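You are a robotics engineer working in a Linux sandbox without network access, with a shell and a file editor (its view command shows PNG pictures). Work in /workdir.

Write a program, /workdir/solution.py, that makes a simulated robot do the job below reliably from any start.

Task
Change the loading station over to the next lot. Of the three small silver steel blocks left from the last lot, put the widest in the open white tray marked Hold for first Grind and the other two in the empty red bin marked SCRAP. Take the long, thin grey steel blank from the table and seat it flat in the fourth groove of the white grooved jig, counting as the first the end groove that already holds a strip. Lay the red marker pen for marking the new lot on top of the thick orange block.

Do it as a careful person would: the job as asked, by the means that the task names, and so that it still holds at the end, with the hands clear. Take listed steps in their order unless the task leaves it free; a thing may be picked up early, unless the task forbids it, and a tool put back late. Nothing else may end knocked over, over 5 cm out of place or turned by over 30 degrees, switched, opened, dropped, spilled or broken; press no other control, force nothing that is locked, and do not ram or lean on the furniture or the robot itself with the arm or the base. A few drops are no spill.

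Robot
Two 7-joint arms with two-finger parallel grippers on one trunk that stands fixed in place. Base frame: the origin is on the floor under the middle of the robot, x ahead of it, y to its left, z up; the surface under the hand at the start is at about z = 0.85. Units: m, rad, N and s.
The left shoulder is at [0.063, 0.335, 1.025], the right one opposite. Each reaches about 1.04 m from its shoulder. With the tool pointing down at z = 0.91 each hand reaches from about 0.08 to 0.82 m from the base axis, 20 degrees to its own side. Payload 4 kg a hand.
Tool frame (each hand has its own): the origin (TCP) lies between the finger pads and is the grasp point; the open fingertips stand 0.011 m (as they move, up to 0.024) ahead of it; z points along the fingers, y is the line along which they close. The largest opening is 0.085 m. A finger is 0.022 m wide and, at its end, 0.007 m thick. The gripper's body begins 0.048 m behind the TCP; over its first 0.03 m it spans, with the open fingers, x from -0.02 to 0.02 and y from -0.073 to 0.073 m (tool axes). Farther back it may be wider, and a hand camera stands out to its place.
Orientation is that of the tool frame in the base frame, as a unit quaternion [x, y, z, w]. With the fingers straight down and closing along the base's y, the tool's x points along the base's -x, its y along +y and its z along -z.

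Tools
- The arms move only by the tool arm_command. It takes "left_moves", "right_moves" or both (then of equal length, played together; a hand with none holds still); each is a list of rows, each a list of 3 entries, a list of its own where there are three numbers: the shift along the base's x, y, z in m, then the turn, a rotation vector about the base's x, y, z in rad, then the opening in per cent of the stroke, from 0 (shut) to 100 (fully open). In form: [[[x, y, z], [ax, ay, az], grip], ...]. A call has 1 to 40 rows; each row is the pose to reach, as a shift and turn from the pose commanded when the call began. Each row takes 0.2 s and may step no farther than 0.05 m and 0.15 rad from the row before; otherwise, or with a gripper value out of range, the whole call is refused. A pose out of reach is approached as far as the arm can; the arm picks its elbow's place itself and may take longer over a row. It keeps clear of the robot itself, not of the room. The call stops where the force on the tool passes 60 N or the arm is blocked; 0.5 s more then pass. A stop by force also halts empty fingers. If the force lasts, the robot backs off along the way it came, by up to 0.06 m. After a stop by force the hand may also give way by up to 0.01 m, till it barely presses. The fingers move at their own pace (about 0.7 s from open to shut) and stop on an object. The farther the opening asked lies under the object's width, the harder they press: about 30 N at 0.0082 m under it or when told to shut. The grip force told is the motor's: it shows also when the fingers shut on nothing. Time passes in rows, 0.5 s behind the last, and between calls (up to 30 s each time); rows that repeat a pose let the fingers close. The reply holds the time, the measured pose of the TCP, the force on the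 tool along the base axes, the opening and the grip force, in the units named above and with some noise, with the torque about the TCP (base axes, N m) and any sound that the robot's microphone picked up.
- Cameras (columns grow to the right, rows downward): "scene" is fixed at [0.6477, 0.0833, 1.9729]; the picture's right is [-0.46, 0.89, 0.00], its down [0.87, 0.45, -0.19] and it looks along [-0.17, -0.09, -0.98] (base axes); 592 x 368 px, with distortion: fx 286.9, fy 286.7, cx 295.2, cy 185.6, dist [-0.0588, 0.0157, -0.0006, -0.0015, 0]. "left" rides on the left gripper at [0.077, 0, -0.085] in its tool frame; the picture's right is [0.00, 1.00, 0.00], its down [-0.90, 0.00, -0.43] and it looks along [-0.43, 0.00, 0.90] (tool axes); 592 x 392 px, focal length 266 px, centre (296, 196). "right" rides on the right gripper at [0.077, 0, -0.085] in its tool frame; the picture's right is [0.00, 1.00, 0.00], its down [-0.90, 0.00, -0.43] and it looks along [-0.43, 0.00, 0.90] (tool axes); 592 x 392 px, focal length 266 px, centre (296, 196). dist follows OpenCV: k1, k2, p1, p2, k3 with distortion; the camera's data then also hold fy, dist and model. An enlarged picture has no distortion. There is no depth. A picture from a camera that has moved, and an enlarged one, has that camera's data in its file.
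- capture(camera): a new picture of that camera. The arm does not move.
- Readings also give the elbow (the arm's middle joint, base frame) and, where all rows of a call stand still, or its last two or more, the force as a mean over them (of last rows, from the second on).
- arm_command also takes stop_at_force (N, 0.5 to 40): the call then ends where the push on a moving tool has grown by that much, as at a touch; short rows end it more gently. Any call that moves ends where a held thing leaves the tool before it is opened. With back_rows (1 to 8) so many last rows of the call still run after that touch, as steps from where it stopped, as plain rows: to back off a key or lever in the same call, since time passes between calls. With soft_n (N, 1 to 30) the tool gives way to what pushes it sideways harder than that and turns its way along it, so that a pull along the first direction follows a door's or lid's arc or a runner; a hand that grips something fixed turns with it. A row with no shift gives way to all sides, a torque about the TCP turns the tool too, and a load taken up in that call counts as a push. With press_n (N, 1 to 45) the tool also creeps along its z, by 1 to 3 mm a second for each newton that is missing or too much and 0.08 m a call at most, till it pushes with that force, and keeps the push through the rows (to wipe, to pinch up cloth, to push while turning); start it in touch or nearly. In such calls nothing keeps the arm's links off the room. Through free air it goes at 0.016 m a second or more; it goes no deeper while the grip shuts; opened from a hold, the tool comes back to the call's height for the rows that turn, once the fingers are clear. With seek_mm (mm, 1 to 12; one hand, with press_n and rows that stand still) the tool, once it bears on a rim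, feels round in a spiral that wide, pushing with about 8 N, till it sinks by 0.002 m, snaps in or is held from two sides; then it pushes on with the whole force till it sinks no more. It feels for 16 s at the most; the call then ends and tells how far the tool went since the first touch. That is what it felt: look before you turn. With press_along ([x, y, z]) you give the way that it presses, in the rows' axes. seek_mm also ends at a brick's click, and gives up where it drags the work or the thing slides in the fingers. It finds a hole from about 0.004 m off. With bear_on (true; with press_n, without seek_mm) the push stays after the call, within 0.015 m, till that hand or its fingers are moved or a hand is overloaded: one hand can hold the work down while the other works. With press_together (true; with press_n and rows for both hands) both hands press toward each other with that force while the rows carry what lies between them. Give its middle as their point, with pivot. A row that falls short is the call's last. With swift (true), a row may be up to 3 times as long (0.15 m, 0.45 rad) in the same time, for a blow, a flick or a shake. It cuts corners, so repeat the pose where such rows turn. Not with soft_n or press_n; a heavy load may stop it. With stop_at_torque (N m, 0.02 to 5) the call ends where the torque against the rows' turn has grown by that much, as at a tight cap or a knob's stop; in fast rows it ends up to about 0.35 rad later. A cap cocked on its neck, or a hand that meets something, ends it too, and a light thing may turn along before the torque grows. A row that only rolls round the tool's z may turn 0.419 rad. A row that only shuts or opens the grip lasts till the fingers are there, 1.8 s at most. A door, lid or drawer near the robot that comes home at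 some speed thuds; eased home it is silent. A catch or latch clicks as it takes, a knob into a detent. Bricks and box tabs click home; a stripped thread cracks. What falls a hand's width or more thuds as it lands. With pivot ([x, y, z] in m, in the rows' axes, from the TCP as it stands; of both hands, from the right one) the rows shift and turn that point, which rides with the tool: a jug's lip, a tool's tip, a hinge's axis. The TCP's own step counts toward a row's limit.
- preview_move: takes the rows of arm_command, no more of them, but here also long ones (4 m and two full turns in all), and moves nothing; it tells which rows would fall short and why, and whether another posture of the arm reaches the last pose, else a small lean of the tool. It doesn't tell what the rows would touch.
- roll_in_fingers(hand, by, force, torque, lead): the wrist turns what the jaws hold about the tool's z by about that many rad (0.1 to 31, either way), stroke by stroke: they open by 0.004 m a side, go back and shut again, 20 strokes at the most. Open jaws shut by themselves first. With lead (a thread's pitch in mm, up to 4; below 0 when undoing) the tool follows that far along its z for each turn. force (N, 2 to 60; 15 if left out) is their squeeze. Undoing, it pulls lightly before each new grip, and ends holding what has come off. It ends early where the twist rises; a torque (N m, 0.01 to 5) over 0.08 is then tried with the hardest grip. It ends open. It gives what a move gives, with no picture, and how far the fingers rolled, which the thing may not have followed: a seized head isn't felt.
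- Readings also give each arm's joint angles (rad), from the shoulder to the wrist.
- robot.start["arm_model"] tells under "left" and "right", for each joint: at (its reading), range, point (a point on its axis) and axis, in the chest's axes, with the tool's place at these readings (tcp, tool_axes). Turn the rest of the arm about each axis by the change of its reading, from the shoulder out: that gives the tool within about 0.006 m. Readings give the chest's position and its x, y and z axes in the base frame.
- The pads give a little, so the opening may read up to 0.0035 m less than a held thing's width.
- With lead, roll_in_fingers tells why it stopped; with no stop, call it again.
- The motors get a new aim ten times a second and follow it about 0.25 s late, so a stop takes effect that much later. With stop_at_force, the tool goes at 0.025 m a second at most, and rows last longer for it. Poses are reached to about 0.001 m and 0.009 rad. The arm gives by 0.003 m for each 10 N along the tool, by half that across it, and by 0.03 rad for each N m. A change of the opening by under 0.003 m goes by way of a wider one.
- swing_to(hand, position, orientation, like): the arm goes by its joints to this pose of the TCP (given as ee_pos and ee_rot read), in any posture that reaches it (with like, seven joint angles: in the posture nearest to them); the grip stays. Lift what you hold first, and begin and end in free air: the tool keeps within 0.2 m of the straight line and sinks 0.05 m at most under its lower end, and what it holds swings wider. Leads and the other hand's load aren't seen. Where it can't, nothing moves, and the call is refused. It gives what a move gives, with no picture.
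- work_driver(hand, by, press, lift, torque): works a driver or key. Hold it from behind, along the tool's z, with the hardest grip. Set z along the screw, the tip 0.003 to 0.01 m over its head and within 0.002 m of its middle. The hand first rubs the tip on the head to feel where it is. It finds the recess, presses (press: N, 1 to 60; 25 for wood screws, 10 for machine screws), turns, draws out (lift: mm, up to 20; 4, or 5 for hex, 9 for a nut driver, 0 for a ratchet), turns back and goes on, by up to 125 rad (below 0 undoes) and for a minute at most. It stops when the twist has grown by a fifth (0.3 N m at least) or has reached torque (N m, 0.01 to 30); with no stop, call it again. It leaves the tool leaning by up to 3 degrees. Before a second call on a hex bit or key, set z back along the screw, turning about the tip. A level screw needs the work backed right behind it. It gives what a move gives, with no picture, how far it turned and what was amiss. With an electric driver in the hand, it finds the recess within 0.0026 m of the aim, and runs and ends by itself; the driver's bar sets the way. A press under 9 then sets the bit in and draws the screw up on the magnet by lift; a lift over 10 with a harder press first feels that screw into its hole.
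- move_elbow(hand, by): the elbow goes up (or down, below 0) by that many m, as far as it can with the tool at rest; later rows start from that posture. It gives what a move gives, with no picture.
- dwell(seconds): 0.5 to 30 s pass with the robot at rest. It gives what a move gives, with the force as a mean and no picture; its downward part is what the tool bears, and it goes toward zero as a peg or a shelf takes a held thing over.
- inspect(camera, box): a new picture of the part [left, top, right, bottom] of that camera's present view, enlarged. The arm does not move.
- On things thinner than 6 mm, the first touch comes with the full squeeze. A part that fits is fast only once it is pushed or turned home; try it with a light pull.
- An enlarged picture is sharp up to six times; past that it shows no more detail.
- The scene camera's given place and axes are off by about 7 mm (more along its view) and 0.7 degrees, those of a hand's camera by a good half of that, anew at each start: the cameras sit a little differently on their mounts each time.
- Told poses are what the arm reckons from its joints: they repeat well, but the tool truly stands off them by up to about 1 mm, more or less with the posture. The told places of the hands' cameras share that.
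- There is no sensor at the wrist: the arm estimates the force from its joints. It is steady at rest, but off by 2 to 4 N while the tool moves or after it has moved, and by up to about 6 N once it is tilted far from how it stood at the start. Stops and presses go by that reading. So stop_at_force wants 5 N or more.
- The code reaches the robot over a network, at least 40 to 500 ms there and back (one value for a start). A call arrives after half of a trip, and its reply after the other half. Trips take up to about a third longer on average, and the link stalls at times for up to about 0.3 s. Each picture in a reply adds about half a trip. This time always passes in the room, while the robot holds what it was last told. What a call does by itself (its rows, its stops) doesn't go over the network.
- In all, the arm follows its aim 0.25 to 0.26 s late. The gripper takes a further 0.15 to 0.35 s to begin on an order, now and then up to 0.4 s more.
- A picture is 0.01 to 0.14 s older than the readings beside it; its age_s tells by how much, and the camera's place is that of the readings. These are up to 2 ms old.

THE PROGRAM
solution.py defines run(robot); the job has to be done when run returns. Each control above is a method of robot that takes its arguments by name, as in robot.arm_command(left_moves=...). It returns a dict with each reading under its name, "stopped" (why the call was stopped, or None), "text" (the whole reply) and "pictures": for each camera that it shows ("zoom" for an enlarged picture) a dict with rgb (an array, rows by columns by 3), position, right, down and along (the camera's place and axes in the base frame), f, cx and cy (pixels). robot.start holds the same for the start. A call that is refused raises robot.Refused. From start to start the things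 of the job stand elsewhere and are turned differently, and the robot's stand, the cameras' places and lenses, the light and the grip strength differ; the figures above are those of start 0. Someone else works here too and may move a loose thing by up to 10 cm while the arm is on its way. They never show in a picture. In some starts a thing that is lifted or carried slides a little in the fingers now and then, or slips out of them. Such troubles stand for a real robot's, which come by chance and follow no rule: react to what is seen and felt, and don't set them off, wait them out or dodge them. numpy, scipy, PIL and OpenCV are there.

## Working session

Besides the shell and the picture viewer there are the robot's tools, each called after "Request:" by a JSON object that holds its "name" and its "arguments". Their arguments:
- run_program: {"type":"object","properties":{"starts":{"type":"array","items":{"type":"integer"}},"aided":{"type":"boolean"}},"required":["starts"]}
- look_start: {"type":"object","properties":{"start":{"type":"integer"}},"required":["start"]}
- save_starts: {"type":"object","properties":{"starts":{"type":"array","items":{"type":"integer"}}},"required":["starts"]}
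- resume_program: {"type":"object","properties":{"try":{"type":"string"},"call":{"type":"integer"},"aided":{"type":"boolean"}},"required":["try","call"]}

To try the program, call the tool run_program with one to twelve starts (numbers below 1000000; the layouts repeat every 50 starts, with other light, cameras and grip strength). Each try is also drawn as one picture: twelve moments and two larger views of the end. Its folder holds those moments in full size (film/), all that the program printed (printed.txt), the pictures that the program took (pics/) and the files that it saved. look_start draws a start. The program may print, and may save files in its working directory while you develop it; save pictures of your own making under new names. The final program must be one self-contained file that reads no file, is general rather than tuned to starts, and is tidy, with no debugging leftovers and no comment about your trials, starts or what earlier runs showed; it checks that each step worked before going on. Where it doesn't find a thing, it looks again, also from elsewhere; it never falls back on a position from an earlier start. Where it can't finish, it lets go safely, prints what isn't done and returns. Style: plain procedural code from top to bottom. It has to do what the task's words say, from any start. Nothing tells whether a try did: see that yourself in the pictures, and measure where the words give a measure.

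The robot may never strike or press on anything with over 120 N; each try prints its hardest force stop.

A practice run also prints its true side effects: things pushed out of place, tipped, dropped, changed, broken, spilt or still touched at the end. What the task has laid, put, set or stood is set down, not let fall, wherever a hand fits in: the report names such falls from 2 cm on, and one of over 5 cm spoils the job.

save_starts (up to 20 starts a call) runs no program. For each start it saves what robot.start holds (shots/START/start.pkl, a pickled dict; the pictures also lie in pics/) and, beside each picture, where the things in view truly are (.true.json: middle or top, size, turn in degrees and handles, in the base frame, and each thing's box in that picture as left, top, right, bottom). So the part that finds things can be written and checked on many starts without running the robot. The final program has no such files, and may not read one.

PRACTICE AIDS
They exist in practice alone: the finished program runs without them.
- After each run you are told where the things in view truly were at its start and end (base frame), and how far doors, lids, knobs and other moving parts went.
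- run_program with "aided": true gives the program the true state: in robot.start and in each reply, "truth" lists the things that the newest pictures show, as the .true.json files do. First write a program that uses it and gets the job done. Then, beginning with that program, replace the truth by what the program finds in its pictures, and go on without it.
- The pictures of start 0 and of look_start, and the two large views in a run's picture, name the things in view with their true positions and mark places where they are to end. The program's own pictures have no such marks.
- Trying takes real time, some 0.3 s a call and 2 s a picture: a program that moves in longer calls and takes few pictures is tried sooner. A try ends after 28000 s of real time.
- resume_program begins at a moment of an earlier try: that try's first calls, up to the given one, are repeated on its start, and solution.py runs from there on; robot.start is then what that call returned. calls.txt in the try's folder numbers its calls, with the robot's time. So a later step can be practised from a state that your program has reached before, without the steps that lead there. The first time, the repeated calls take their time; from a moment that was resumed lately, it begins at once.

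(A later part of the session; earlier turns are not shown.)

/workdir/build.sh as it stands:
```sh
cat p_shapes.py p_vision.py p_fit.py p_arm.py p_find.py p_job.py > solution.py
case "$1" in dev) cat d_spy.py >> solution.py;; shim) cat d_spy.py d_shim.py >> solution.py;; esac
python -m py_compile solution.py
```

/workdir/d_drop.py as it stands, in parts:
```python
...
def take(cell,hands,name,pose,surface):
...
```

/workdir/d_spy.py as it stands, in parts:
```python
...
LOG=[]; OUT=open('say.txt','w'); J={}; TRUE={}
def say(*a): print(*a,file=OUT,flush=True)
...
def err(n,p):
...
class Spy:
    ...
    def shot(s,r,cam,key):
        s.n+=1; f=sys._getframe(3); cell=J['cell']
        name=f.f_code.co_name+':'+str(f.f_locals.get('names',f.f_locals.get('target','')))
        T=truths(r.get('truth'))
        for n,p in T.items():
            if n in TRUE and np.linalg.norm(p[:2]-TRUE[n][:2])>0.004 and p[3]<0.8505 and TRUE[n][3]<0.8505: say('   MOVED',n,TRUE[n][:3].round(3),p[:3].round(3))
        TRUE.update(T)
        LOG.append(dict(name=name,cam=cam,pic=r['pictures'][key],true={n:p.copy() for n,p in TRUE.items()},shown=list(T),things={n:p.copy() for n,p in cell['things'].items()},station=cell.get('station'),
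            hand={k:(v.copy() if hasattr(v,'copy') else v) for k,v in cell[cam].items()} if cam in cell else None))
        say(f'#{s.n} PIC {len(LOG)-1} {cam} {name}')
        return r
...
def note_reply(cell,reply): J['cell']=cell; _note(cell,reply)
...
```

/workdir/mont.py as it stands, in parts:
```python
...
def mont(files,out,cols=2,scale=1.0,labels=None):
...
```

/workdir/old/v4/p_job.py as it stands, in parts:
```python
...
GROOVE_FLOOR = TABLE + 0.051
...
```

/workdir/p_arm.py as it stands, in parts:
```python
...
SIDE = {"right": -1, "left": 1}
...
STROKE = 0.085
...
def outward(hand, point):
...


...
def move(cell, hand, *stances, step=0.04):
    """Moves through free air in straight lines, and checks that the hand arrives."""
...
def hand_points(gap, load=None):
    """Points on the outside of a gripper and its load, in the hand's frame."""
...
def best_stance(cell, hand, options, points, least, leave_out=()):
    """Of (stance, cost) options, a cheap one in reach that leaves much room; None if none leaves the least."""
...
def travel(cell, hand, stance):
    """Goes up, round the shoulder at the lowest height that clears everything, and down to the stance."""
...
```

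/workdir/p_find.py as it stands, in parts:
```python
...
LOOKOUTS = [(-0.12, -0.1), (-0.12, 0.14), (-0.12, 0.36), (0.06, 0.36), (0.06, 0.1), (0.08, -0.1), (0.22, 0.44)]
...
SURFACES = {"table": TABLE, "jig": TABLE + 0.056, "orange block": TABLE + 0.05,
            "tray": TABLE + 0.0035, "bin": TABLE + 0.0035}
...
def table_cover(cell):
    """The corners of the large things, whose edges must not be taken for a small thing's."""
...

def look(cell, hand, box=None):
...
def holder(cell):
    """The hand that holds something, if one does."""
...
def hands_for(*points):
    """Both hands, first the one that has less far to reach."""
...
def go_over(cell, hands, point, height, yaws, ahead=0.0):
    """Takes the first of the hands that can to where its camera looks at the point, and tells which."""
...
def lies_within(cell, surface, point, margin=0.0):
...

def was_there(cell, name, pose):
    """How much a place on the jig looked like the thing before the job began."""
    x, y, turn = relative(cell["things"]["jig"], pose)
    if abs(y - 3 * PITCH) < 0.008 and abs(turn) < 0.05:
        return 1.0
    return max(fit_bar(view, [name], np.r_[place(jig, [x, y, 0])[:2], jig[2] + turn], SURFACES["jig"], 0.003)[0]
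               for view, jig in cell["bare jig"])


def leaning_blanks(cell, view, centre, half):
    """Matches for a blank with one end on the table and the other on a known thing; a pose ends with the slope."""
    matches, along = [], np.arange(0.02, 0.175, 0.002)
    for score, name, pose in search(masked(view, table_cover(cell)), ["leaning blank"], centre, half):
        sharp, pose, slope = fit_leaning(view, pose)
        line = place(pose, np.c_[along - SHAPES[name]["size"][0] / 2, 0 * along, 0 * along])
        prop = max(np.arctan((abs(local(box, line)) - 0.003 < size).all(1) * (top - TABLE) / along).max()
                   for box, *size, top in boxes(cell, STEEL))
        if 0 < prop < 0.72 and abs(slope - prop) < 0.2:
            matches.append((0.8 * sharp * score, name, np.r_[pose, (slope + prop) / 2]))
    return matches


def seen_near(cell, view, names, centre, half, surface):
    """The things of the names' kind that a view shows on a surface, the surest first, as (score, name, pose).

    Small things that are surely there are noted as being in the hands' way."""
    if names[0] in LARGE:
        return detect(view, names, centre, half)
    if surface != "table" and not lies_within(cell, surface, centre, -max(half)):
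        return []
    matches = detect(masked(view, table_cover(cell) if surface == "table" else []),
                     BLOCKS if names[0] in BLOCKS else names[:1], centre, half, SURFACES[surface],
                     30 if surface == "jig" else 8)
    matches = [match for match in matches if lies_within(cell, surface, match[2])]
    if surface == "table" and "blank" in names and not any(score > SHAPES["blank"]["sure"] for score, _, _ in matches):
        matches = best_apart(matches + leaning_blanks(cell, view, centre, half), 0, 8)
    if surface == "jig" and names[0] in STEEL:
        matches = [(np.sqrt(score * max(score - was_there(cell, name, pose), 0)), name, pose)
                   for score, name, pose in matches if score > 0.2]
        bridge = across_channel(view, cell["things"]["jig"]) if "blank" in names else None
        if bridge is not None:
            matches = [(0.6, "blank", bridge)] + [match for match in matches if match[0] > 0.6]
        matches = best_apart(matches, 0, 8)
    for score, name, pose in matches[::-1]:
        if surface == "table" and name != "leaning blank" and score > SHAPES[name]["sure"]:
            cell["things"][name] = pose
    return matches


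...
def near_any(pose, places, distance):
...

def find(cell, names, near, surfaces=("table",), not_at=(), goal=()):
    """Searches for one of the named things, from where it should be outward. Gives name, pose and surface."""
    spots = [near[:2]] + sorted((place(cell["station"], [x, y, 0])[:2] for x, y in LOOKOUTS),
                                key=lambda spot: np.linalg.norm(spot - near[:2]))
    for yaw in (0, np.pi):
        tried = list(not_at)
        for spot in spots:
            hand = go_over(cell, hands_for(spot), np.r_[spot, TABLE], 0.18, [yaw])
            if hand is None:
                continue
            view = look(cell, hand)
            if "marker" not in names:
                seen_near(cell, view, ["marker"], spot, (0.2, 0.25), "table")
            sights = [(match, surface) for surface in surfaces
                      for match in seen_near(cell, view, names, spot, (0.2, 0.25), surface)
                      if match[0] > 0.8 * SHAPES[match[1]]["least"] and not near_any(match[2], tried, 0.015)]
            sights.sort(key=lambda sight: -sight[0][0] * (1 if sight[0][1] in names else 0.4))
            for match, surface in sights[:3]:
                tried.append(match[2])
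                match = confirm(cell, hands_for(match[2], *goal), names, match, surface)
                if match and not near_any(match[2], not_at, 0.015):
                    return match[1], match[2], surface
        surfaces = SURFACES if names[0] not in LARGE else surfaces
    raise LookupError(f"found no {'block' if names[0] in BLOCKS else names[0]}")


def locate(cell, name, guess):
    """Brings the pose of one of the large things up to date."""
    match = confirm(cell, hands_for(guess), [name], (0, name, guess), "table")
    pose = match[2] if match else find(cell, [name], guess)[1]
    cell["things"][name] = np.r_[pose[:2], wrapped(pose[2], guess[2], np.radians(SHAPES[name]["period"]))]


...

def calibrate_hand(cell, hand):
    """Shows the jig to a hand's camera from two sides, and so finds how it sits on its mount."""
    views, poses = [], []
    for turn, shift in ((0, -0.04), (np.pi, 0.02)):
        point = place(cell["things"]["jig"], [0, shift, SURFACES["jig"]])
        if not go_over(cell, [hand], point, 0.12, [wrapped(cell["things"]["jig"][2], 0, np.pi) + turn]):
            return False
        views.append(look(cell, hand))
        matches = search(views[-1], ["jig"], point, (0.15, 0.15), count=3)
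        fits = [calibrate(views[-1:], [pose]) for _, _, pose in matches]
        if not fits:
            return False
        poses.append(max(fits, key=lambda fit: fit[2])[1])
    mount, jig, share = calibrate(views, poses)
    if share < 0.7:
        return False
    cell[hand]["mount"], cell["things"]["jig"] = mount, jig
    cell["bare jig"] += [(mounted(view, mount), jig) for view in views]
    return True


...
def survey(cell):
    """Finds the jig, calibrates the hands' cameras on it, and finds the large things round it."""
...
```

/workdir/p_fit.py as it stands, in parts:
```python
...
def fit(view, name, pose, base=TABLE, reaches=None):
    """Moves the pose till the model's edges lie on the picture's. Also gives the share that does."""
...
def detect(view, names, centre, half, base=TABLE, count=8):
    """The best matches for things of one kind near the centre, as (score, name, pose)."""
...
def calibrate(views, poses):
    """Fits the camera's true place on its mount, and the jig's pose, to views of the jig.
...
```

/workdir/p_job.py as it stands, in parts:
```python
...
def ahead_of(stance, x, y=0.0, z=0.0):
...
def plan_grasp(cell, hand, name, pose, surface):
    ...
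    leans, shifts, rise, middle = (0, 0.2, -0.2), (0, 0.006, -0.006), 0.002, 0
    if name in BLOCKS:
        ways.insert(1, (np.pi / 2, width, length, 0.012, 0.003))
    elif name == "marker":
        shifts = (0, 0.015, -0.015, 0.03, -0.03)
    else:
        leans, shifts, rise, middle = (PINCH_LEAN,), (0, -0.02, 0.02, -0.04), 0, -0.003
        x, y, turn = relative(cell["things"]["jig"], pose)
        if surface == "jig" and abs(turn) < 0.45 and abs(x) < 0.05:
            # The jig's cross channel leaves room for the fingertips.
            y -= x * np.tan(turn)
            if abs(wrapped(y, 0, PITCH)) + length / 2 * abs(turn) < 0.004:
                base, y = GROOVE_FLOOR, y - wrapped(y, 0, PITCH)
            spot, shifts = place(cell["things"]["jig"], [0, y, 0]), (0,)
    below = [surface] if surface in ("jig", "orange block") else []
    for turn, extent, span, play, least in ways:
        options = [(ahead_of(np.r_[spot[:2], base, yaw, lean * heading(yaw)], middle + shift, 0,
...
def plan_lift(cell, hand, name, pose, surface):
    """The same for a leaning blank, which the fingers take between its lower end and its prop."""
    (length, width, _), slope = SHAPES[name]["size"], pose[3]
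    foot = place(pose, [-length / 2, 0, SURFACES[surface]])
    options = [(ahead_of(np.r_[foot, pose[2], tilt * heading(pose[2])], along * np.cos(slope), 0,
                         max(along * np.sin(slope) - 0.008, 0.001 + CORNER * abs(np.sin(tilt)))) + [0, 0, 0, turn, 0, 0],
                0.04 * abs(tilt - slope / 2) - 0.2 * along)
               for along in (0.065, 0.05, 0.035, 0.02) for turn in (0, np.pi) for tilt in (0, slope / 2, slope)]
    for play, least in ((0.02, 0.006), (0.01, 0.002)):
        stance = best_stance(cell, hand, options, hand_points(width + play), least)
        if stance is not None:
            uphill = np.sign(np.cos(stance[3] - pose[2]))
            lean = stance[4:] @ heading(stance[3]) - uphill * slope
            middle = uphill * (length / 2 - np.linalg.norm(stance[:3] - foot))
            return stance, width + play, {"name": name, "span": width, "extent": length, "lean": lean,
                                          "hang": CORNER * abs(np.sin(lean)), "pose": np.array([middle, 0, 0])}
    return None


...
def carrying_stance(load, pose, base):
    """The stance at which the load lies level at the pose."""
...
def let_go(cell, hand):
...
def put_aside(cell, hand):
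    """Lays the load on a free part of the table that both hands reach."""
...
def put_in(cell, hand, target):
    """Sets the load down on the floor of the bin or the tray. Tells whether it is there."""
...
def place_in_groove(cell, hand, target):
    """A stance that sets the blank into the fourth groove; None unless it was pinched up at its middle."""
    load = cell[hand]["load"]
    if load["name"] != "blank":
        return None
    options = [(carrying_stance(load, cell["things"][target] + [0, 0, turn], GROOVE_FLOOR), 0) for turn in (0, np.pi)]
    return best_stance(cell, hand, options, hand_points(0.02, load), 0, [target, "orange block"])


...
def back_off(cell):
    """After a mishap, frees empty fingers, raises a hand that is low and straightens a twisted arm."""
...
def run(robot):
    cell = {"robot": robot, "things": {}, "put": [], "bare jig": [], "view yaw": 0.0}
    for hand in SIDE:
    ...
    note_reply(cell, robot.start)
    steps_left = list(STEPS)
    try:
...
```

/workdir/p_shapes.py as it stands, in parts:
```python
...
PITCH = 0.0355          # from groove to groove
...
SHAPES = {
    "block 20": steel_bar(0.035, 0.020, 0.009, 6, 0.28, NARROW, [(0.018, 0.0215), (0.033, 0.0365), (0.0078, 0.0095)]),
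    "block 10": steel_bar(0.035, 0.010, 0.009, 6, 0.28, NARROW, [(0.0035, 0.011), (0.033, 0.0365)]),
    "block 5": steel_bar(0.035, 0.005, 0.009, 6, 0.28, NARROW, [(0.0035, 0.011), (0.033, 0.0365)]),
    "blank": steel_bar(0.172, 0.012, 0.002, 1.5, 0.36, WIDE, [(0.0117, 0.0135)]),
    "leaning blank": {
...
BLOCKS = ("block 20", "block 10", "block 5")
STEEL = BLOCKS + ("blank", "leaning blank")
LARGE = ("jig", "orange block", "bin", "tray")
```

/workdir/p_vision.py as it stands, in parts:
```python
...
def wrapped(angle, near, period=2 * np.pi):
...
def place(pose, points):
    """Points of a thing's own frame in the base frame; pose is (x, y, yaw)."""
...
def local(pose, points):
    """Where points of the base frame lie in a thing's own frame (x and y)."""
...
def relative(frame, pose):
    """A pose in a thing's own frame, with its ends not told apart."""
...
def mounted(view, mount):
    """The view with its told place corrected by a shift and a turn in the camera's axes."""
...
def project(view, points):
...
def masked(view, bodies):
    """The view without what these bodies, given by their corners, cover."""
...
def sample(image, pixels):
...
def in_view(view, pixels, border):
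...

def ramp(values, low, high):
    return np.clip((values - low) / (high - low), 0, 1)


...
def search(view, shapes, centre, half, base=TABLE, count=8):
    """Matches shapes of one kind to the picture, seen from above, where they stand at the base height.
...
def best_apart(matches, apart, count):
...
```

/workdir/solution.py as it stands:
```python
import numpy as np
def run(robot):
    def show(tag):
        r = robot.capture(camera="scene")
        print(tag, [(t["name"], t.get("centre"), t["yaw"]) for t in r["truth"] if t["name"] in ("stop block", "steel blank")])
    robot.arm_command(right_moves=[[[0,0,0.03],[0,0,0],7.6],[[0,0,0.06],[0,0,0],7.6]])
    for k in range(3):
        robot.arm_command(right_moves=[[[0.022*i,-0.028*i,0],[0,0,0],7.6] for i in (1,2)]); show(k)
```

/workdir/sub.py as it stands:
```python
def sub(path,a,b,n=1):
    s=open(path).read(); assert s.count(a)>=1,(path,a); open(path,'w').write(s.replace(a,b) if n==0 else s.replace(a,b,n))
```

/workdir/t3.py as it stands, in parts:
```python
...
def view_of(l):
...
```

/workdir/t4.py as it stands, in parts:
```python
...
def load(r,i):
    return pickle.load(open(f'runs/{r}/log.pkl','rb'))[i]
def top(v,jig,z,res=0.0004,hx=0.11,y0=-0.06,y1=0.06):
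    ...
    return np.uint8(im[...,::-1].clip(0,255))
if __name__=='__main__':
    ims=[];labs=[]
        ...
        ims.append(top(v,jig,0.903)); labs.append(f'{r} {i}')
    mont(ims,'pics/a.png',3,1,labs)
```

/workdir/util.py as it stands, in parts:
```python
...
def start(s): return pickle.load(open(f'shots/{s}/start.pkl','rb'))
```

```bash
cd /workdir && python - <<'E'
from sub import sub
s=open('p_find.py').read()
a=s.index('def was_there'); b=s.index('def leaning_blanks')
s=s[:a]+s[b:]
a=s.index('    if names[0] in LARGE:\n        return detect'); b=s.index('    for score, name, pose in matches[::-1]:')
s=s[:a]+'''    if names[0] == "jig":
        # What has fallen on the jig can spoil the search, but hardly the fit of its many edges.
        pose, share = fit(view, "jig", cell["things"]["jig"])
        return best_apart([(share, "jig", pose)] + detect(view, names, centre, half), 0.02, 8)
    if names[0] in LARGE:
        return detect(view, names, centre, half)
    if surface != "table" and not lies_within(cell, surface, centre, -max(half)):
        return []
    matches = detect(masked(view, table_cover(cell) if surface == "table" else []),
                     BLOCKS if names[0] in BLOCKS else names[:1], centre, half, SURFACES[surface])
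    matches = [match for match in matches if lies_within(cell, surface, match[2])]
    if surface == "table" and "blank" in names and not any(score > SHAPES["blank"]["sure"] for score, _, _ in matches):
        matches = best_apart(matches + leaning_blanks(cell, view, centre, half), 0, 8)
'''+s[b:]
a=s.index('def find(cell'); b=s.index('def locate(')
s=s[:a]+'''def jig_views(cell, hand):
    """Views of the jig from two sides."""
    jig = cell["things"]["jig"]
    for turn, shift in ((0, -0.04), (np.pi, 0.02)):
        if not go_over(cell, [hand], place(jig, [0, shift, SURFACES["jig"]]), 0.12, [wrapped(jig[2], 0, np.pi) + turn]):
            return
        yield look(cell, hand)


def steel_on_jig(cell, names):
    """Matches for steel things on the jig, in views from which those of the bare jig are taken away."""
    jig, matches = cell["things"]["jig"], []
    for view, (bare, bare_jig) in zip(jig_views(cell, "right"), cell["right"]["bare jig"]):
        change = difference(view, fit(view, "jig", jig)[0], bare, fit(bare, "jig", bare_jig)[0], SURFACES["jig"])
        for base in (SURFACES["jig"], GROOVE_FLOOR):
            matches += detect(change, BLOCKS if names[0] in BLOCKS else names[:1], jig, (0.11, 0.18), base)
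    return best_apart([match for match in matches if lies_within(cell, "jig", match[2])], 0.012, 8)


def find(cell, names, near, surfaces=("table",), not_at=(), goal=()):
    """Searches for one of the named things, from where it should be outward. Gives name, pose and surface."""
    spots = [near[:2]] + sorted((place(cell["station"], [x, y, 0])[:2] for x, y in LOOKOUTS),
                                key=lambda spot: np.linalg.norm(spot - near[:2]))
    for yaw in (0, np.pi):
        if names[0] in STEEL and "jig" in surfaces:
            surfaces = [surface for surface in surfaces if surface != "jig"]
            for score, name, pose in steel_on_jig(cell, names):
                if name in names and score > SHAPES[name]["least"] and not near_any(pose, not_at, 0.015):
                    return name, pose, "jig"
        tried = list(not_at)
'''+s[s.index('        for spot in spots:\n            hand = go_over'):b]+s[b:]
a=s.index('    views, poses = [], []\n    for turn, shift'); b=s.index('    mount, jig, share = calibrate(views, poses)')
s=s[:a]+'''    views = list(jig_views(cell, hand))
    fits = [[calibrate([view], [pose]) for _, _, pose in search(view, ["jig"], cell["things"]["jig"], (0.17, 0.17), count=3)]
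            for view in views]
    if len(fits) < 2 or not all(fits):
        return False
    poses = [max(options, key=lambda fit: fit[2])[1] for options in fits]
'''+s[b:]
s=s.replace('''    cell["bare jig"] += [(mounted(view, mount), jig) for view in views]''','''    cell[hand]["bare jig"] = [(mounted(view, mount), jig) for view in views]''')
open('p_find.py','w').write(s)
sub('p_vision.py','''def ramp(''','''def difference(view, pose, earlier, earlier_pose, z):
    """The view, less the brightness that an earlier one showed on the same points of a thing's top."""
    pixels = np.dstack(np.indices(view["free"].shape)[::-1]) + 0.5
    rays = np.insert((pixels - view["centre"]) / view["f"], 2, 1, axis=2) @ view["axes"].T
    points = view["position"] + rays * (z - view["position"][2]) / np.minimum(rays[..., 2:], -0.01)
    pixels = project(earlier, place(earlier_pose, np.insert(local(pose, points), 2, z, axis=2)))
    return {**view, "grey": view["grey"] - sample(earlier["grey"], pixels),
            "free": view["free"] & in_view(earlier, pixels, 1)}


def ramp(''')
sub('p_job.py','"put": [], "bare jig": [], ','"put": [], ')
sub('p_job.py','''    """A stance that sets the blank into the fourth groove; None unless it was pinched up at its middle."""
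    load = cell[hand]["load"]
    if load["name"] != "blank":''','''    """A stance that sets the blank into the fourth groove; None unless it is held near its middle."""
    load = cell[hand]["load"]
    if abs(load["pose"][0]) > 0.028:''')
sub('p_job.py','(0.065, 0.05, 0.035, 0.02)','(0.05, 0.035, 0.02)')
sub('p_job.py','''        if surface == "jig" and abs(turn) < 0.45 and abs(x) < 0.05:''','''        if surface == "jig" and abs(turn) < 0.45 and abs(x) < (0.07 if abs(turn) < 0.15 else 0.02):''')
sub('d_drop.py','[:n+3])','[:n+2])')
sub('d_spy.py','f=sys._getframe(3); cell','f=sys._getframe(3); f=f.f_back if f.f_code.co_name=="jig_views" else f; cell')
E
cat > d_jig.py <<'E'

# practice only: lets things fall on the jig in random poses; the truth takes over where the finder is wrong
def true_surface(cell,t):
    for s in ('jig','orange block','tray','bin'):
        if lies_within(cell,s,t) and (t[3]>0.87 or s in('tray','bin')): return s
    return 'table'
def _run(robot):
    cell = {"robot": robot, "things": {}, "put": [], "view yaw": 0.0}
    for hand in SIDE: cell[hand] = {"opening": STROKE, "load": None, "mount": np.zeros(6), "short of": []}
    note_reply(cell, robot.start); survey(cell)
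    rng=np.random.default_rng(int(robot.start['pictures']['left']['rgb'].sum()))
    for name,count in PLAN:
        names=[name,'leaning blank'] if name=='blank' else [name]
        pose,surface=TRUE[name][:3].copy(),'table'; n=name; fails=0
        for k in range(count+1):
            while fails<3 and not holder(cell):
                try:
                    ok=take(cell,hands_for(pose,cell['things']['jig']),n,pose,surface); say('   TAKE',name,surface,ok)
                except (RuntimeError,robot.Refused) as e: back_off(cell)
                if not holder(cell):
                    fails+=1; list(jig_views(cell,'right')); t=TRUE[name]; pose,surface,n=t[:3].copy(),true_surface(cell,t),name
            hand=holder(cell)
            if not hand: break
            fails=0
            try:
                if k==count:
                    if name in BLOCKS: put_in(cell,hand,'tray'); cell['put'].append(cell['last seen'])
                    else: put_aside(cell,hand)
                    break
                load=cell[hand]['load']; jig=cell['things']['jig']
                while True:
                    mode=rng.integers(3) if name=='blank' else 0
                    rel=[np.r_[rng.uniform(-0.085,0.06),rng.uniform(-0.1,0.11),rng.uniform(-3.14,3.14)],
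                         np.r_[rng.uniform(-0.05,0.02),rng.uniform(-0.04,0.08),rng.normal()*0.12+np.pi*rng.integers(2)],
                         np.r_[rng.normal()*0.006,rng.normal()*0.003+PITCH*rng.integers(-1,3),rng.normal()*0.02+np.pi*rng.integers(2)]][mode]
                    st=best_stance(cell,hand,[(carrying_stance(load,np.r_[place(jig,[*rel[:2],0])[:2],jig[2]+rel[2]],SURFACES['jig']+0.03),0)],hand_points(0.04,load),0.01)
                    if st is not None: break
                travel(cell,hand,st); let_go(cell,hand); move(cell,hand,ahead_of(st,0,0,0.03))
            except (RuntimeError,robot.Refused) as e:
                back_off(cell)
                if holder(cell): continue
            locate(cell,'jig',cell['things']['jig'])
            if name=='marker':
                try: m=[(1,*find(cell,names,cell['last seen'],SURFACES)[:2])]
                except LookupError: m=[]
            else: m=steel_on_jig(cell,names)
            t=TRUE[name]; surface=true_surface(cell,t)
            say('   FELL pic',len(LOG)-2,name,surface,(relative(cell['things']['jig'],t)*[1000,1000,57.3]).round(),t[3:].round(4),'jig',err('jig',cell['things']['jig']),'|',' | '.join(f'{s:.2f} {a} {err(name,p)}' for s,a,p in m[:2]))
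            good=m and m[0][1]==name and np.linalg.norm(m[0][2][:2]-t[:2])<0.008
            pose=m[0][2] if good else t[:3].copy()
E
./build.sh dev; cat d_jig.py >> solution.py; echo 'PLAN=[("block 20",2),("block 10",3),("block 5",3),("blank",7),("marker",2)]' >> solution.py; python -c "import solution"
```

```text
(no output)
```

Request:
{"name": "run_program", "arguments": {"starts": [121,122,123], "aided": true}}

```text
start 121: the program ran to its end; ended at 1007 s after 392 calls; force stops 0; side effects: red marker is still touched; picture: runs/038_start121/film.png
truly, at the start (base frame, m): gauge block middle [0.355, -0.253, 0.854], turned 23.0 degrees; scrap bin middle [0.66, -0.311, 0.907], turned 0.0 degrees; gauge block middle [0.347, -0.37, 0.854], turned -27.0 degrees; gauge block middle [0.606, 0.081, 0.854], turned -40.0 degrees; parts tray middle [0.774, 0.182, 0.876], turned -90.0 degrees; steel blank middle [0.296, -0.096, 0.851], turned -123.0 degrees; fourth jig groove top [0.486, -0.236, 0.9], turned -90.0 degrees; marker pen middle [0.37, 0.117, 0.859], turned 103.0 degrees; stop block middle [0.476, -0.038, 0.875], turned 95.0 degrees; ground strip middle [0.486, -0.129, 0.902], turned 0.0 degrees; loading jig middle [0.486, -0.255, 0.878], turned -90.0 degrees; plastic guide middle [0.42, -0.543, 0.86], turned -91.0 degrees; plastic spacer middle [0.408, -0.561, 0.86], turned -91.0 degrees
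truly, at the end (base frame, m): gauge block middle [0.486, -0.269, 0.903], turned 0.0 degrees; scrap bin middle [0.66, -0.311, 0.907], turned 0.0 degrees; gauge block middle [0.299, -0.006, 0.854], turned 90.0 degrees; parts tray middle [0.774, 0.182, 0.876], turned -90.0 degrees; steel blank middle [0.498, -0.324, 0.907], turned 72.0 degrees; fourth jig groove top [0.486, -0.236, 0.9], turned -90.0 degrees; marker pen middle [0.3, -0.001, 0.897], turned 90.0 degrees; stop block middle [0.536, -0.009, 0.875], turned 96.0 degrees; ground strip middle [0.486, -0.13, 0.902], turned 0.0 degrees; microfibre cloth middle [0.441, 0.519, 0.853], its own corners [[0.267, 0.68, 0.853], [0.282, 0.356, 0.854], [0.605, 0.365, 0.853], [0.59, 0.688, 0.855]], 100% lying open; loading jig middle [0.486, -0.256, 0.878], turned -90.0 degrees
truly, parts that move: line two start button slides from 0 (shut) to 4 (open) mm: -0 at the start, -0 to -0 on the way, -0 at the end; line two direction switch turns from -45 (shut) to 45 (open) degrees: 0 at the start, 0 to 0 on the way, 0 at the end

start 122: the program ran to its end; ended at 880 s after 349 calls; force stops 0; side effects: red marker is still touched; picture: runs/038_start122/film.png
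truly, at the start (base frame, m): gauge block middle [0.339, -0.232, 0.854], turned -108.0 degrees; scrap bin middle [0.71, -0.311, 0.907], turned 0.0 degrees; gauge block middle [0.385, -0.402, 0.854], turned 158.0 degrees; gauge block middle [0.607, 0.145, 0.854], turned -163.0 degrees; parts tray middle [0.824, 0.182, 0.876], turned -90.0 degrees; steel blank middle [0.34, -0.097, 0.851], turned 92.0 degrees; fourth jig groove top [0.536, -0.236, 0.9], turned -90.0 degrees; marker pen middle [0.491, 0.068, 0.859], turned 49.0 degrees; stop block middle [0.559, -0.059, 0.875], turned -90.0 degrees; loading jig middle [0.536, -0.256, 0.878], turned -90.0 degrees; ground strip middle [0.536, -0.13, 0.902], turned 0.0 degrees; plastic guide middle [0.47, -0.543, 0.86], turned -91.0 degrees; plastic spacer middle [0.457, -0.561, 0.86], turned -91.0 degrees; plastic spacer middle [0.46, -0.569, 0.86], turned -91.0 degrees; plastic spacer middle [0.468, -0.569, 0.862], turned -95.0 degrees; plastic spacer middle [0.465, -0.577, 0.86], turned -91.0 degrees
truly, at the end (base frame, m): gauge block middle [0.496, -0.237, 0.903], turned -175.0 degrees; scrap bin middle [0.71, -0.311, 0.907], turned 0.0 degrees; gauge block middle [0.382, -0.007, 0.854], turned 90.0 degrees; parts tray middle [0.824, 0.182, 0.876], turned -90.0 degrees; steel blank middle [0.538, -0.164, 0.902], turned 180.0 degrees; fourth jig groove top [0.536, -0.236, 0.9], turned -90.0 degrees; marker pen middle [0.384, -0.005, 0.897], turned 90.0 degrees; stop block middle [0.559, -0.059, 0.875], turned -90.0 degrees; ground strip middle [0.536, -0.13, 0.902], turned 0.0 degrees; microfibre cloth middle [0.491, 0.519, 0.853], its own corners [[0.317, 0.68, 0.853], [0.332, 0.356, 0.854], [0.655, 0.365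, 0.853], [0.64, 0.688, 0.855]], 100% lying open; loading jig middle [0.536, -0.256, 0.878], turned -90.0 degrees
truly, parts that move: line two start button slides from 0 (shut) to 4 (open) mm: -0 at the start, -0 to -0 on the way, -0 at the end; line two direction switch turns from -45 (shut) to 45 (open) degrees: 0 at the start, 0 to 0 on the way, 0 at the end

start 123: the program ran to its end; ended at 898 s after 353 calls; force stops 0; side effects: red marker is still touched; picture: runs/038_start123/film.png
truly, at the start (base frame, m): gauge block middle [0.287, -0.204, 0.854], turned -30.0 degrees; scrap bin middle [0.66, -0.311, 0.907], turned 0.0 degrees; gauge block middle [0.317, -0.364, 0.854], turned 128.0 degrees; gauge block middle [0.596, 0.108, 0.854], turned -42.0 degrees; parts tray middle [0.74, 0.183, 0.876], turned -96.0 degrees; steel blank middle [0.431, 0.025, 0.851], turned 179.0 degrees; fourth jig groove top [0.486, -0.236, 0.9], turned -90.0 degrees; marker pen middle [0.333, 0.099, 0.859], turned -179.0 degrees; stop block middle [0.509, -0.059, 0.875], turned -90.0 degrees; ground strip middle [0.486, -0.13, 0.902], turned 0.0 degrees; loading jig middle [0.486, -0.256, 0.878], turned -90.0 degrees
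truly, at the end (base frame, m): gauge block middle [0.486, -0.217, 0.9], turned -73.0 degrees; scrap bin middle [0.66, -0.311, 0.907], turned 0.0 degrees; gauge block middle [0.33, -0.006, 0.863], turned -90.0 degrees; gauge block middle [0.33, -0.006, 0.854], turned -90.0 degrees; parts tray middle [0.74, 0.183, 0.876], turned -96.0 degrees; steel blank middle [0.487, -0.166, 0.902], turned -179.0 degrees; fourth jig groove top [0.486, -0.236, 0.9], turned -90.0 degrees; marker pen middle [0.331, -0.002, 0.896], turned 90.0 degrees; stop block middle [0.509, -0.059, 0.875], turned -90.0 degrees; ground strip middle [0.486, -0.13, 0.902], turned 0.0 degrees; microfibre cloth middle [0.441, 0.519, 0.853], its own corners [[0.267, 0.68, 0.853], [0.282, 0.356, 0.854], [0.605, 0.365, 0.853], [0.59, 0.688, 0.855]], 100% lying open; loading jig middle [0.486, -0.256, 0.878], turned -90.0 degrees
truly, parts that move: line two start button slides from 0 (shut) to 4 (open) mm: -0 at the start, -0 to -0 on the way, -0 at the end; line two direction switch turns from -45 (shut) to 45 (open) degrees: 0 at the start, 0 to 0 on the way, 0 at the end
```

```bash
cd /workdir && for d in runs/038*; do echo == $d; grep "FELL\|TROUBLE" $d/say.txt | grep -v still_there | sed 's/  */ /g; s/err //g' | cut -c1-200; done
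```

```text
== runs/038_start121
 FELL pic 14 block 20 jig [ 26. 85. -54.] [0.906 0.915 0. ] jig -1.0,0.1mm 0.1deg | 0.69 block 20 2.2,1.8mm -0.8deg | 0.58 block 5 -131.7,203.7mm 57.0deg
 FELL pic 17 block 20 jig [-67. -90. 39.] [0.906 0.915 0. ] jig -1.0,0.1mm 0.2deg | 0.78 block 20 -0.3,0.3mm 0.5deg | 0.53 block 5 116.4,-75.7mm -37.1deg
 TROUBLE RuntimeError('the hand cannot get at its place')
 FELL pic 20 block 20 table [-185. 230. 90.] [0.85 0.859 0. ] jig -1.2,0.1mm 0.2deg | 0.48 block 5 -373.6,-117.5mm 89.5deg | 0.46 block 5 -341.8,-156.0mm 89.5deg
 FELL pic 23 block 10 jig [ 4. -26. 63.] [ 0.898 0.916 23. ] jig -1.3,0.1mm 0.2deg | 0.61 block 10 -1.3,3.6mm -3.0deg | 0.56 block 5 -50.0,-87.1mm -63.3deg
 FELL pic 26 block 10 jig [ 14. 91. -51.] [0.906 0.915 0. ] jig -1.3,0.0mm 0.2deg | 0.67 block 10 -1.1,-1.4mm 1.4deg | 0.54 block 5 114.2,-173.3mm 50.2deg
 FELL pic 29 block 10 jig [ 35. 76. -76.] [0.906 0.915 0. ] jig -1.4,0.0mm 0.2deg | 0.67 block 10 0.2,-1.3mm 0.7deg | 0.50 block 5 198.1,-118.9mm 76.3deg
 TROUBLE RuntimeError('the hand cannot get at its place')
 FELL pic 32 block 10 table [-184. 231. 90.] [0.859 0.868 0. ] jig -1.1,0.1mm 0.2deg | 0.52 block 5 337.1,136.2mm -90.0deg | 0.49 block 5 287.1,176.9mm 1.6deg
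 FELL pic 35 block 5 jig [ 35. -22. 27.] [ 0.906 0.911 90. ] jig -1.0,0.0mm 0.2deg | 0.78 block 10 0.9,-0.9mm 0.5deg | 0.59 block 5 6.0,94.5mm -27.5deg
 FELL pic 38 block 5 jig [-44. -62. -72.] [ 0.906 0.911 90. ] jig -1.1,-0.2mm 0.2deg | 0.70 block 10 0.8,1.6mm 0.0deg | 0.64 block 20 4.1,-18.0mm 72.3deg
 FELL pic 41 block 5 jig [ 27. -19. 58.] [ 0.906 0.911 90. ] jig -1.3,-0.1mm 0.2deg | 0.81 block 10 -0.9,1.1mm 0.4deg | 0.51 block 5 -103.9,-72.2mm -61.8deg
 TROUBLE RuntimeError('it did not come to rest where it should')
 FELL pic 44 blank table [-188. 140. 57.] [0.85 0.852 0. ] jig -1.3,0.2mm 0.2deg | 0.68 blank -74.1,178.4mm -57.0deg | 0.52 blank 41.9,256.0mm -56.3deg
 FELL pic 47 blank jig [-11. -0. 1.] [0.901 0.908 2. ] jig -1.2,0.1mm 0.2deg | 0.62 blank -10.9,-104.6mm -1.5deg | 0.60 blank 2.0,0.6mm -0.2deg
 FELL pic 50 blank jig [ 32. -37. -33.] [0.906 0.908 0. ] jig -1.3,0.2mm 0.2deg | 0.68 blank 102.5,-101.8mm 33.0deg | 0.64 blank 0.6,0.7mm 0.3deg
 FELL pic 53 blank jig [-38. 74. -28.] [0.906 0.908 0. ] jig -1.4,-0.0mm 0.2deg | 0.51 blank 21.6,45.4mm 28.2deg | 0.50 blank 86.2,-76.5mm 28.8deg
 FELL pic 56 blank jig [-65. 25. -4.] [0.906 0.908 0. ] jig -1.2,0.2mm 0.2deg | 0.70 blank -0.7,-0.7mm -0.0deg | 0.67 blank 58.2,85.0mm 4.0deg
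 FELL pic 59 blank jig [-67. 60. 78.] [0.906 0.908 0. ] jig -1.3,-0.2mm 0.2deg | 0.67 blank -0.2,-1.3mm 0.5deg | 0.56 blank -57.0,57.6mm -78.0deg
 FELL pic 62 blank jig [-32. 28. 16.] [0.906 0.908 0. ] jig -1.2,-0.3mm 0.1deg | 0.74 blank 0.9,-0.4mm 0.0deg | 0.66 blank -50.8,-65.2mm -16.3deg
 TROUBLE RuntimeError('it did not come to rest where it should')
 FELL pic 81 marker table [-114. 353. -77.] [0.85 0.868 0. ] jig -1.0,-0.1mm 0.2deg | 1.00 marker -0.8,0.4mm 0.3deg
 FELL pic 85 marker jig [-10. 49. -42.] [ 0.904 0.927 18. ] jig -1.2,-0.1mm 0.2deg | 1.00 marker -4.0,2.2mm 0.0deg
 TROUBLE RuntimeError('it did not come to rest where it should')
== runs/038_start122
 FELL pic 13 block 20 jig [-55. 83. -21.] [0.906 0.915 0. ] jig 0.3,0.1mm 0.0deg | 0.57 block 5 1.3,-7.7mm 12.8deg | 0.52 block 5 185.1,-131.4mm 31.6deg
 FELL pic 16 block 20 jig [-12. 80. 25.] [0.906 0.915 0. ] jig 0.1,-0.1mm 0.0deg | 0.60 block 20 0.9,0.2mm 0.9deg | 0.53 block 5 -109.3,-197.8mm -24.5deg
 TROUBLE RuntimeError('the hand cannot get at its place')
 FELL pic 19 block 20 table [-154. 229. 90.] [0.85 0.859 0. ] jig 0.2,0.1mm 0.1deg | 0.53 block 5 -371.0,-214.9mm -90.0deg | 0.53 block 5 -119.5,-116.2mm -85.4deg
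 FELL pic 22 block 10 jig [ 6. 24. 16.] [ 0.898 0.919 21. ] jig -0.1,-0.3mm 0.0deg | 0.73 block 10 1.9,0.2mm 2.8deg | 0.55 block 5 -8.6,-134.9mm -15.2deg
 FELL pic 25 block 10 jig [ 57. -76. -76.] [0.906 0.915 0. ] jig 0.2,-0.0mm 0.0deg | 0.71 block 10 -0.8,0.2mm -0.4deg | 0.61 block 5 1.9,11.9mm 86.4deg
 FELL pic 28 block 10 jig [-66. 85. 12.] [0.906 0.915 0. ] jig 0.1,0.1mm 0.0deg | 0.50 block 5 -1.4,-198.1mm -12.0deg | 0.50 block 5 81.5,-215.7mm -15.3deg
 TROUBLE RuntimeError('the hand cannot get at its place')
 FELL pic 31 block 10 table [-155. 229. -90.] [0.859 0.868 0. ] jig 0.0,-0.1mm -0.0deg | 0.54 block 5 -371.1,-191.5mm -90.0deg | 0.50 block 5 -200.6,-190.0mm 83.5deg
 FELL pic 34 block 5 jig [ 18. -44. -72.] [0.906 0.915 0. ] jig -0.0,-0.2mm 0.0deg | 0.63 block 5 12.8,49.9mm 78.8deg | 0.61 block 5 33.1,5.6mm 65.5deg
 FELL pic 37 block 5 jig [-55. 10. -1.] [0.906 0.915 0. ] jig 0.2,-0.2mm 0.0deg | 0.70 block 5 -0.3,0.4mm 1.0deg | 0.56 block 5 86.4,-154.3mm 1.8deg
 FELL pic 40 block 5 jig [-35. -76. 78.] [ 0.906 0.911 90. ] jig 0.1,-0.2mm 0.0deg | 0.56 block 10 1.0,1.0mm 0.0deg | 0.56 block 5 -44.1,-126.0mm -78.8deg
 TROUBLE RuntimeError('the fingers did not close on it')
 TROUBLE RuntimeError('it did not come to rest where it should')
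 FELL pic 45 blank table [-196. 139. -88.] [0.85 0.852 0. ] jig 0.1,0.0mm 0.0deg | 0.57 blank -40.6,-195.5mm 88.0deg | 0.52 blank -142.4,-96.1mm 88.7deg
 FELL pic 48 blank jig [-55. 95. 64.] [0.906 0.908 0. ] jig -0.2,-0.3mm 0.0deg | 0.72 blank 0.5,0.5mm 0.3deg | 0.59 blank -34.4,44.5mm -64.0deg
 FELL pic 51 blank jig [-2. 36. -0.] [0.901 0.903 0. ] jig 0.2,-0.2mm 0.0deg | 0.73 blank -0.5,-0.1mm 0.0deg | 0.58 blank -2.7,-72.0mm -0.3deg
 FELL pic 54 blank jig [-6. 34. -0.] [0.901 0.908 2. ] jig 0.3,-0.1mm 0.0deg | 0.57 blank -0.5,0.5mm -0.2deg | 0.55 blank 7.8,71.4mm -0.2deg
 FELL pic 57 blank jig [ 2. 72. -0.] [0.901 0.903 0. ] jig 0.0,-0.2mm 0.0deg | 0.72 blank -0.8,-0.0mm 0.0deg | 0.60 blank 2.2,-33.0mm -0.2deg
 TROUBLE RuntimeError('a finger came down on something')
 TROUBLE RuntimeError('a finger came down on something')
 TROUBLE RuntimeError('a finger came down on something')
 FELL pic 67 marker jig [-40. 68. 60.] [0.906 0.924 0. ] jig -0.0,-0.2mm 0.0deg | 1.00 marker 0.4,0.6mm -0.4deg
 FELL pic 71 marker jig [ 24. 10. -45.] [0.906 0.924 0. ] jig 0.3,0.1mm -0.0deg | 1.00 marker -0.4,0.8mm -0.2deg
 TROUBLE RuntimeError('it did not come to rest where it should')
== runs/038_start123
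 FELL pic 13 block 20 jig [-75. 67. 60.] [0.906 0.915 0. ] jig -0.8,-0.4mm 0.2deg | 0.64 block 20 1.2,1.1mm -1.6deg | 0.60 block 5 13.0,187.6mm -54.3deg
 FELL pic 16 block 20 jig [ 27. -48. 81.] [0.906 0.915 0. ] jig -0.9,-0.5mm 0.1deg | 0.80 block 20 0.7,-0.2mm 0.3deg | 0.56 block 5 -67.0,-65.7mm -82.6deg
 TROUBLE RuntimeError('the hand cannot get at its place')
 FELL pic 19 block 20 table [-155. 231. 90.] [0.85 0.859 0. ] jig -0.7,-0.4mm 0.2deg | 0.47 block 5 201.0,132.4mm -90.0deg | 0.46 block 5 375.1,88.9mm 89.7deg
 FELL pic 22 block 10 jig [ 18. 74. -55.] [0.906 0.915 0. ] jig -1.1,-0.3mm 0.1deg | 0.68 block 10 0.3,1.3mm -0.1deg | 0.50 block 5 -95.7,120.3mm 54.5deg
 FELL pic 25 block 10 jig [-76. 83. -73.] [0.906 0.915 0. ] jig -0.9,-0.2mm 0.1deg | 0.60 block 10 1.2,-4.1mm -0.1deg | 0.50 block 5 161.9,104.5mm 73.8deg
 FELL pic 28 block 10 jig [ 15. -50. -31.] [0.906 0.915 0. ] jig -0.5,-0.3mm 0.1deg | 0.75 block 10 0.1,-0.4mm 0.2deg | 0.48 block 5 -9.5,-116.6mm 31.0deg
 TROUBLE RuntimeError('the hand cannot get at its place')
 FELL pic 31 block 10 table [-155. 231. 90.] [0.859 0.868 0. ] jig -0.8,-0.3mm 0.2deg | 0.49 block 5 303.2,128.0mm -89.7deg | 0.48 block 5 376.6,73.9mm 82.6deg
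 FELL pic 34 block 5 jig [ 3. 19. -75.] [ 0.898 0.903 90. ] jig -0.8,-0.3mm 0.1deg | 0.58 block 10 0.3,1.1mm 0.5deg | 0.47 block 5 146.2,-86.4mm 76.1deg
 TROUBLE RuntimeError('the fingers did not close on it')
 TROUBLE RuntimeError('the fingers did not close on it')
 TROUBLE RuntimeError('the fingers did not close on it')
 FELL pic 43 blank jig [-0. -2. -0.] [ 0.901 0.903 180. ] jig -0.8,-0.5mm 0.1deg | 0.80 blank 1.5,-0.0mm 0.2deg | 0.68 blank -3.0,-106.8mm 0.2deg
 FELL pic 46 blank jig [23. 11. -3.] [ 0.906 0.908 180. ] jig -1.0,-0.2mm 0.2deg | 0.69 blank 24.7,-92.6mm 3.2deg | 0.67 blank 0.1,0.1mm 0.8deg
 FELL pic 49 blank jig [ 8. 0. -0.] [ 0.901 0.908 178. ] jig -0.9,-0.2mm 0.1deg | 0.67 blank -7.9,106.8mm 0.2deg | 0.63 blank 0.8,-1.2mm 0.0deg
 FELL pic 52 blank jig [-76. -64. -70.] [ 0.906 0.908 180. ] jig -0.6,-0.4mm 0.1deg | 0.70 blank 0.8,-0.8mm 0.5deg | 0.63 blank -133.0,131.8mm 70.3deg
 FELL pic 55 blank jig [-27. 89. 49.] [ 0.906 0.908 180. ] jig -0.7,-0.3mm 0.1deg | 0.75 blank -1.6,0.8mm 0.3deg | 0.70 blank 31.0,-8.6mm -49.2deg
 FELL pic 58 blank jig [ 2. 70. 1.] [ 0.901 0.903 180. ] jig -0.9,-0.4mm 0.2deg | 0.82 blank 0.6,1.4mm -0.8deg | 0.65 blank -0.5,-34.8mm -0.7deg
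 TROUBLE RuntimeError('a finger came down on something')
 TROUBLE RuntimeError('a finger came down on something')
 TROUBLE RuntimeError('a finger came down on something')
 FELL pic 68 marker jig [-53. -71. 56.] [0.906 0.924 0. ] jig -0.7,-0.2mm 0.1deg | 1.00 marker -5.9,1.8mm -0.0deg
 FELL pic 72 marker jig [ 13. 106. 32.] [0.906 0.924 0. ] jig -0.8,-0.3mm 0.2deg | 1.00 marker -5.3,1.2mm 0.8deg
 TROUBLE RuntimeError('it did not come to rest where it should')
```

```bash
cd /workdir && ./build.sh && cat > t10.py <<'E'
from t4 import *
import re,time
np.set_printoptions(linewidth=250,suppress=True,precision=3)
def cases(runs):
    for d in runs:
        L=pickle.load(open(d+'/log.pkl','rb'))
        cal=[i for i,l in enumerate(L) if l['name'].startswith('calibrate_hand') and l['cam']=='right'][-2:]
        mount=L[-1]['hand']['mount'] if L[-1]['cam']=='right' else [l for l in L if l['cam']=='right'][-1]['hand']['mount']
        bare=[mounted(view_of(L[i]),mount) for i in cal]; bj=L[cal[-1]+1]['things']['jig']
        for i,l in enumerate(L[:-1]):
            if l['name'].startswith('steel_on_jig') and L[i+1]['name']==l['name'] and L[i-1]['name']!=l['name']:
                name=re.findall(r"'([^']*)'",l['name'])[0]; jig=l['things']['jig']
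                ch=[difference(view_of(L[i+k]),fit(view_of(L[i+k]),'jig',jig)[0],bare[k],fit(bare[k],'jig',bj)[0],SURFACES['jig']) for k in (0,1)]
                yield d[-3:],i,name,L[i+1]['true'][name],jig,ch
if __name__=='__main__':
    C=list(cases(sorted(glob.glob('runs/038*')))); pickle.dump(C,open('jigcases.pkl','wb'))
    ims=[];labs=[]
    for r,i,name,t,jig,ch in C:
        if (r,i) in (('121',53),('121',47),('122',13),('122',28),('122',34),('123',46)):
            for c in ch:
                im=np.uint8((128+c['grey']*400).clip(0,255))[...,None].repeat(3,2); im[c['free']==0]//=3
                ims.append(im); labs.append(f'{r} {i} {name}')
    mont(ims,'pics/a.png',4,0.75,labs)
E
python t10.py
```

```text
(no output)
```

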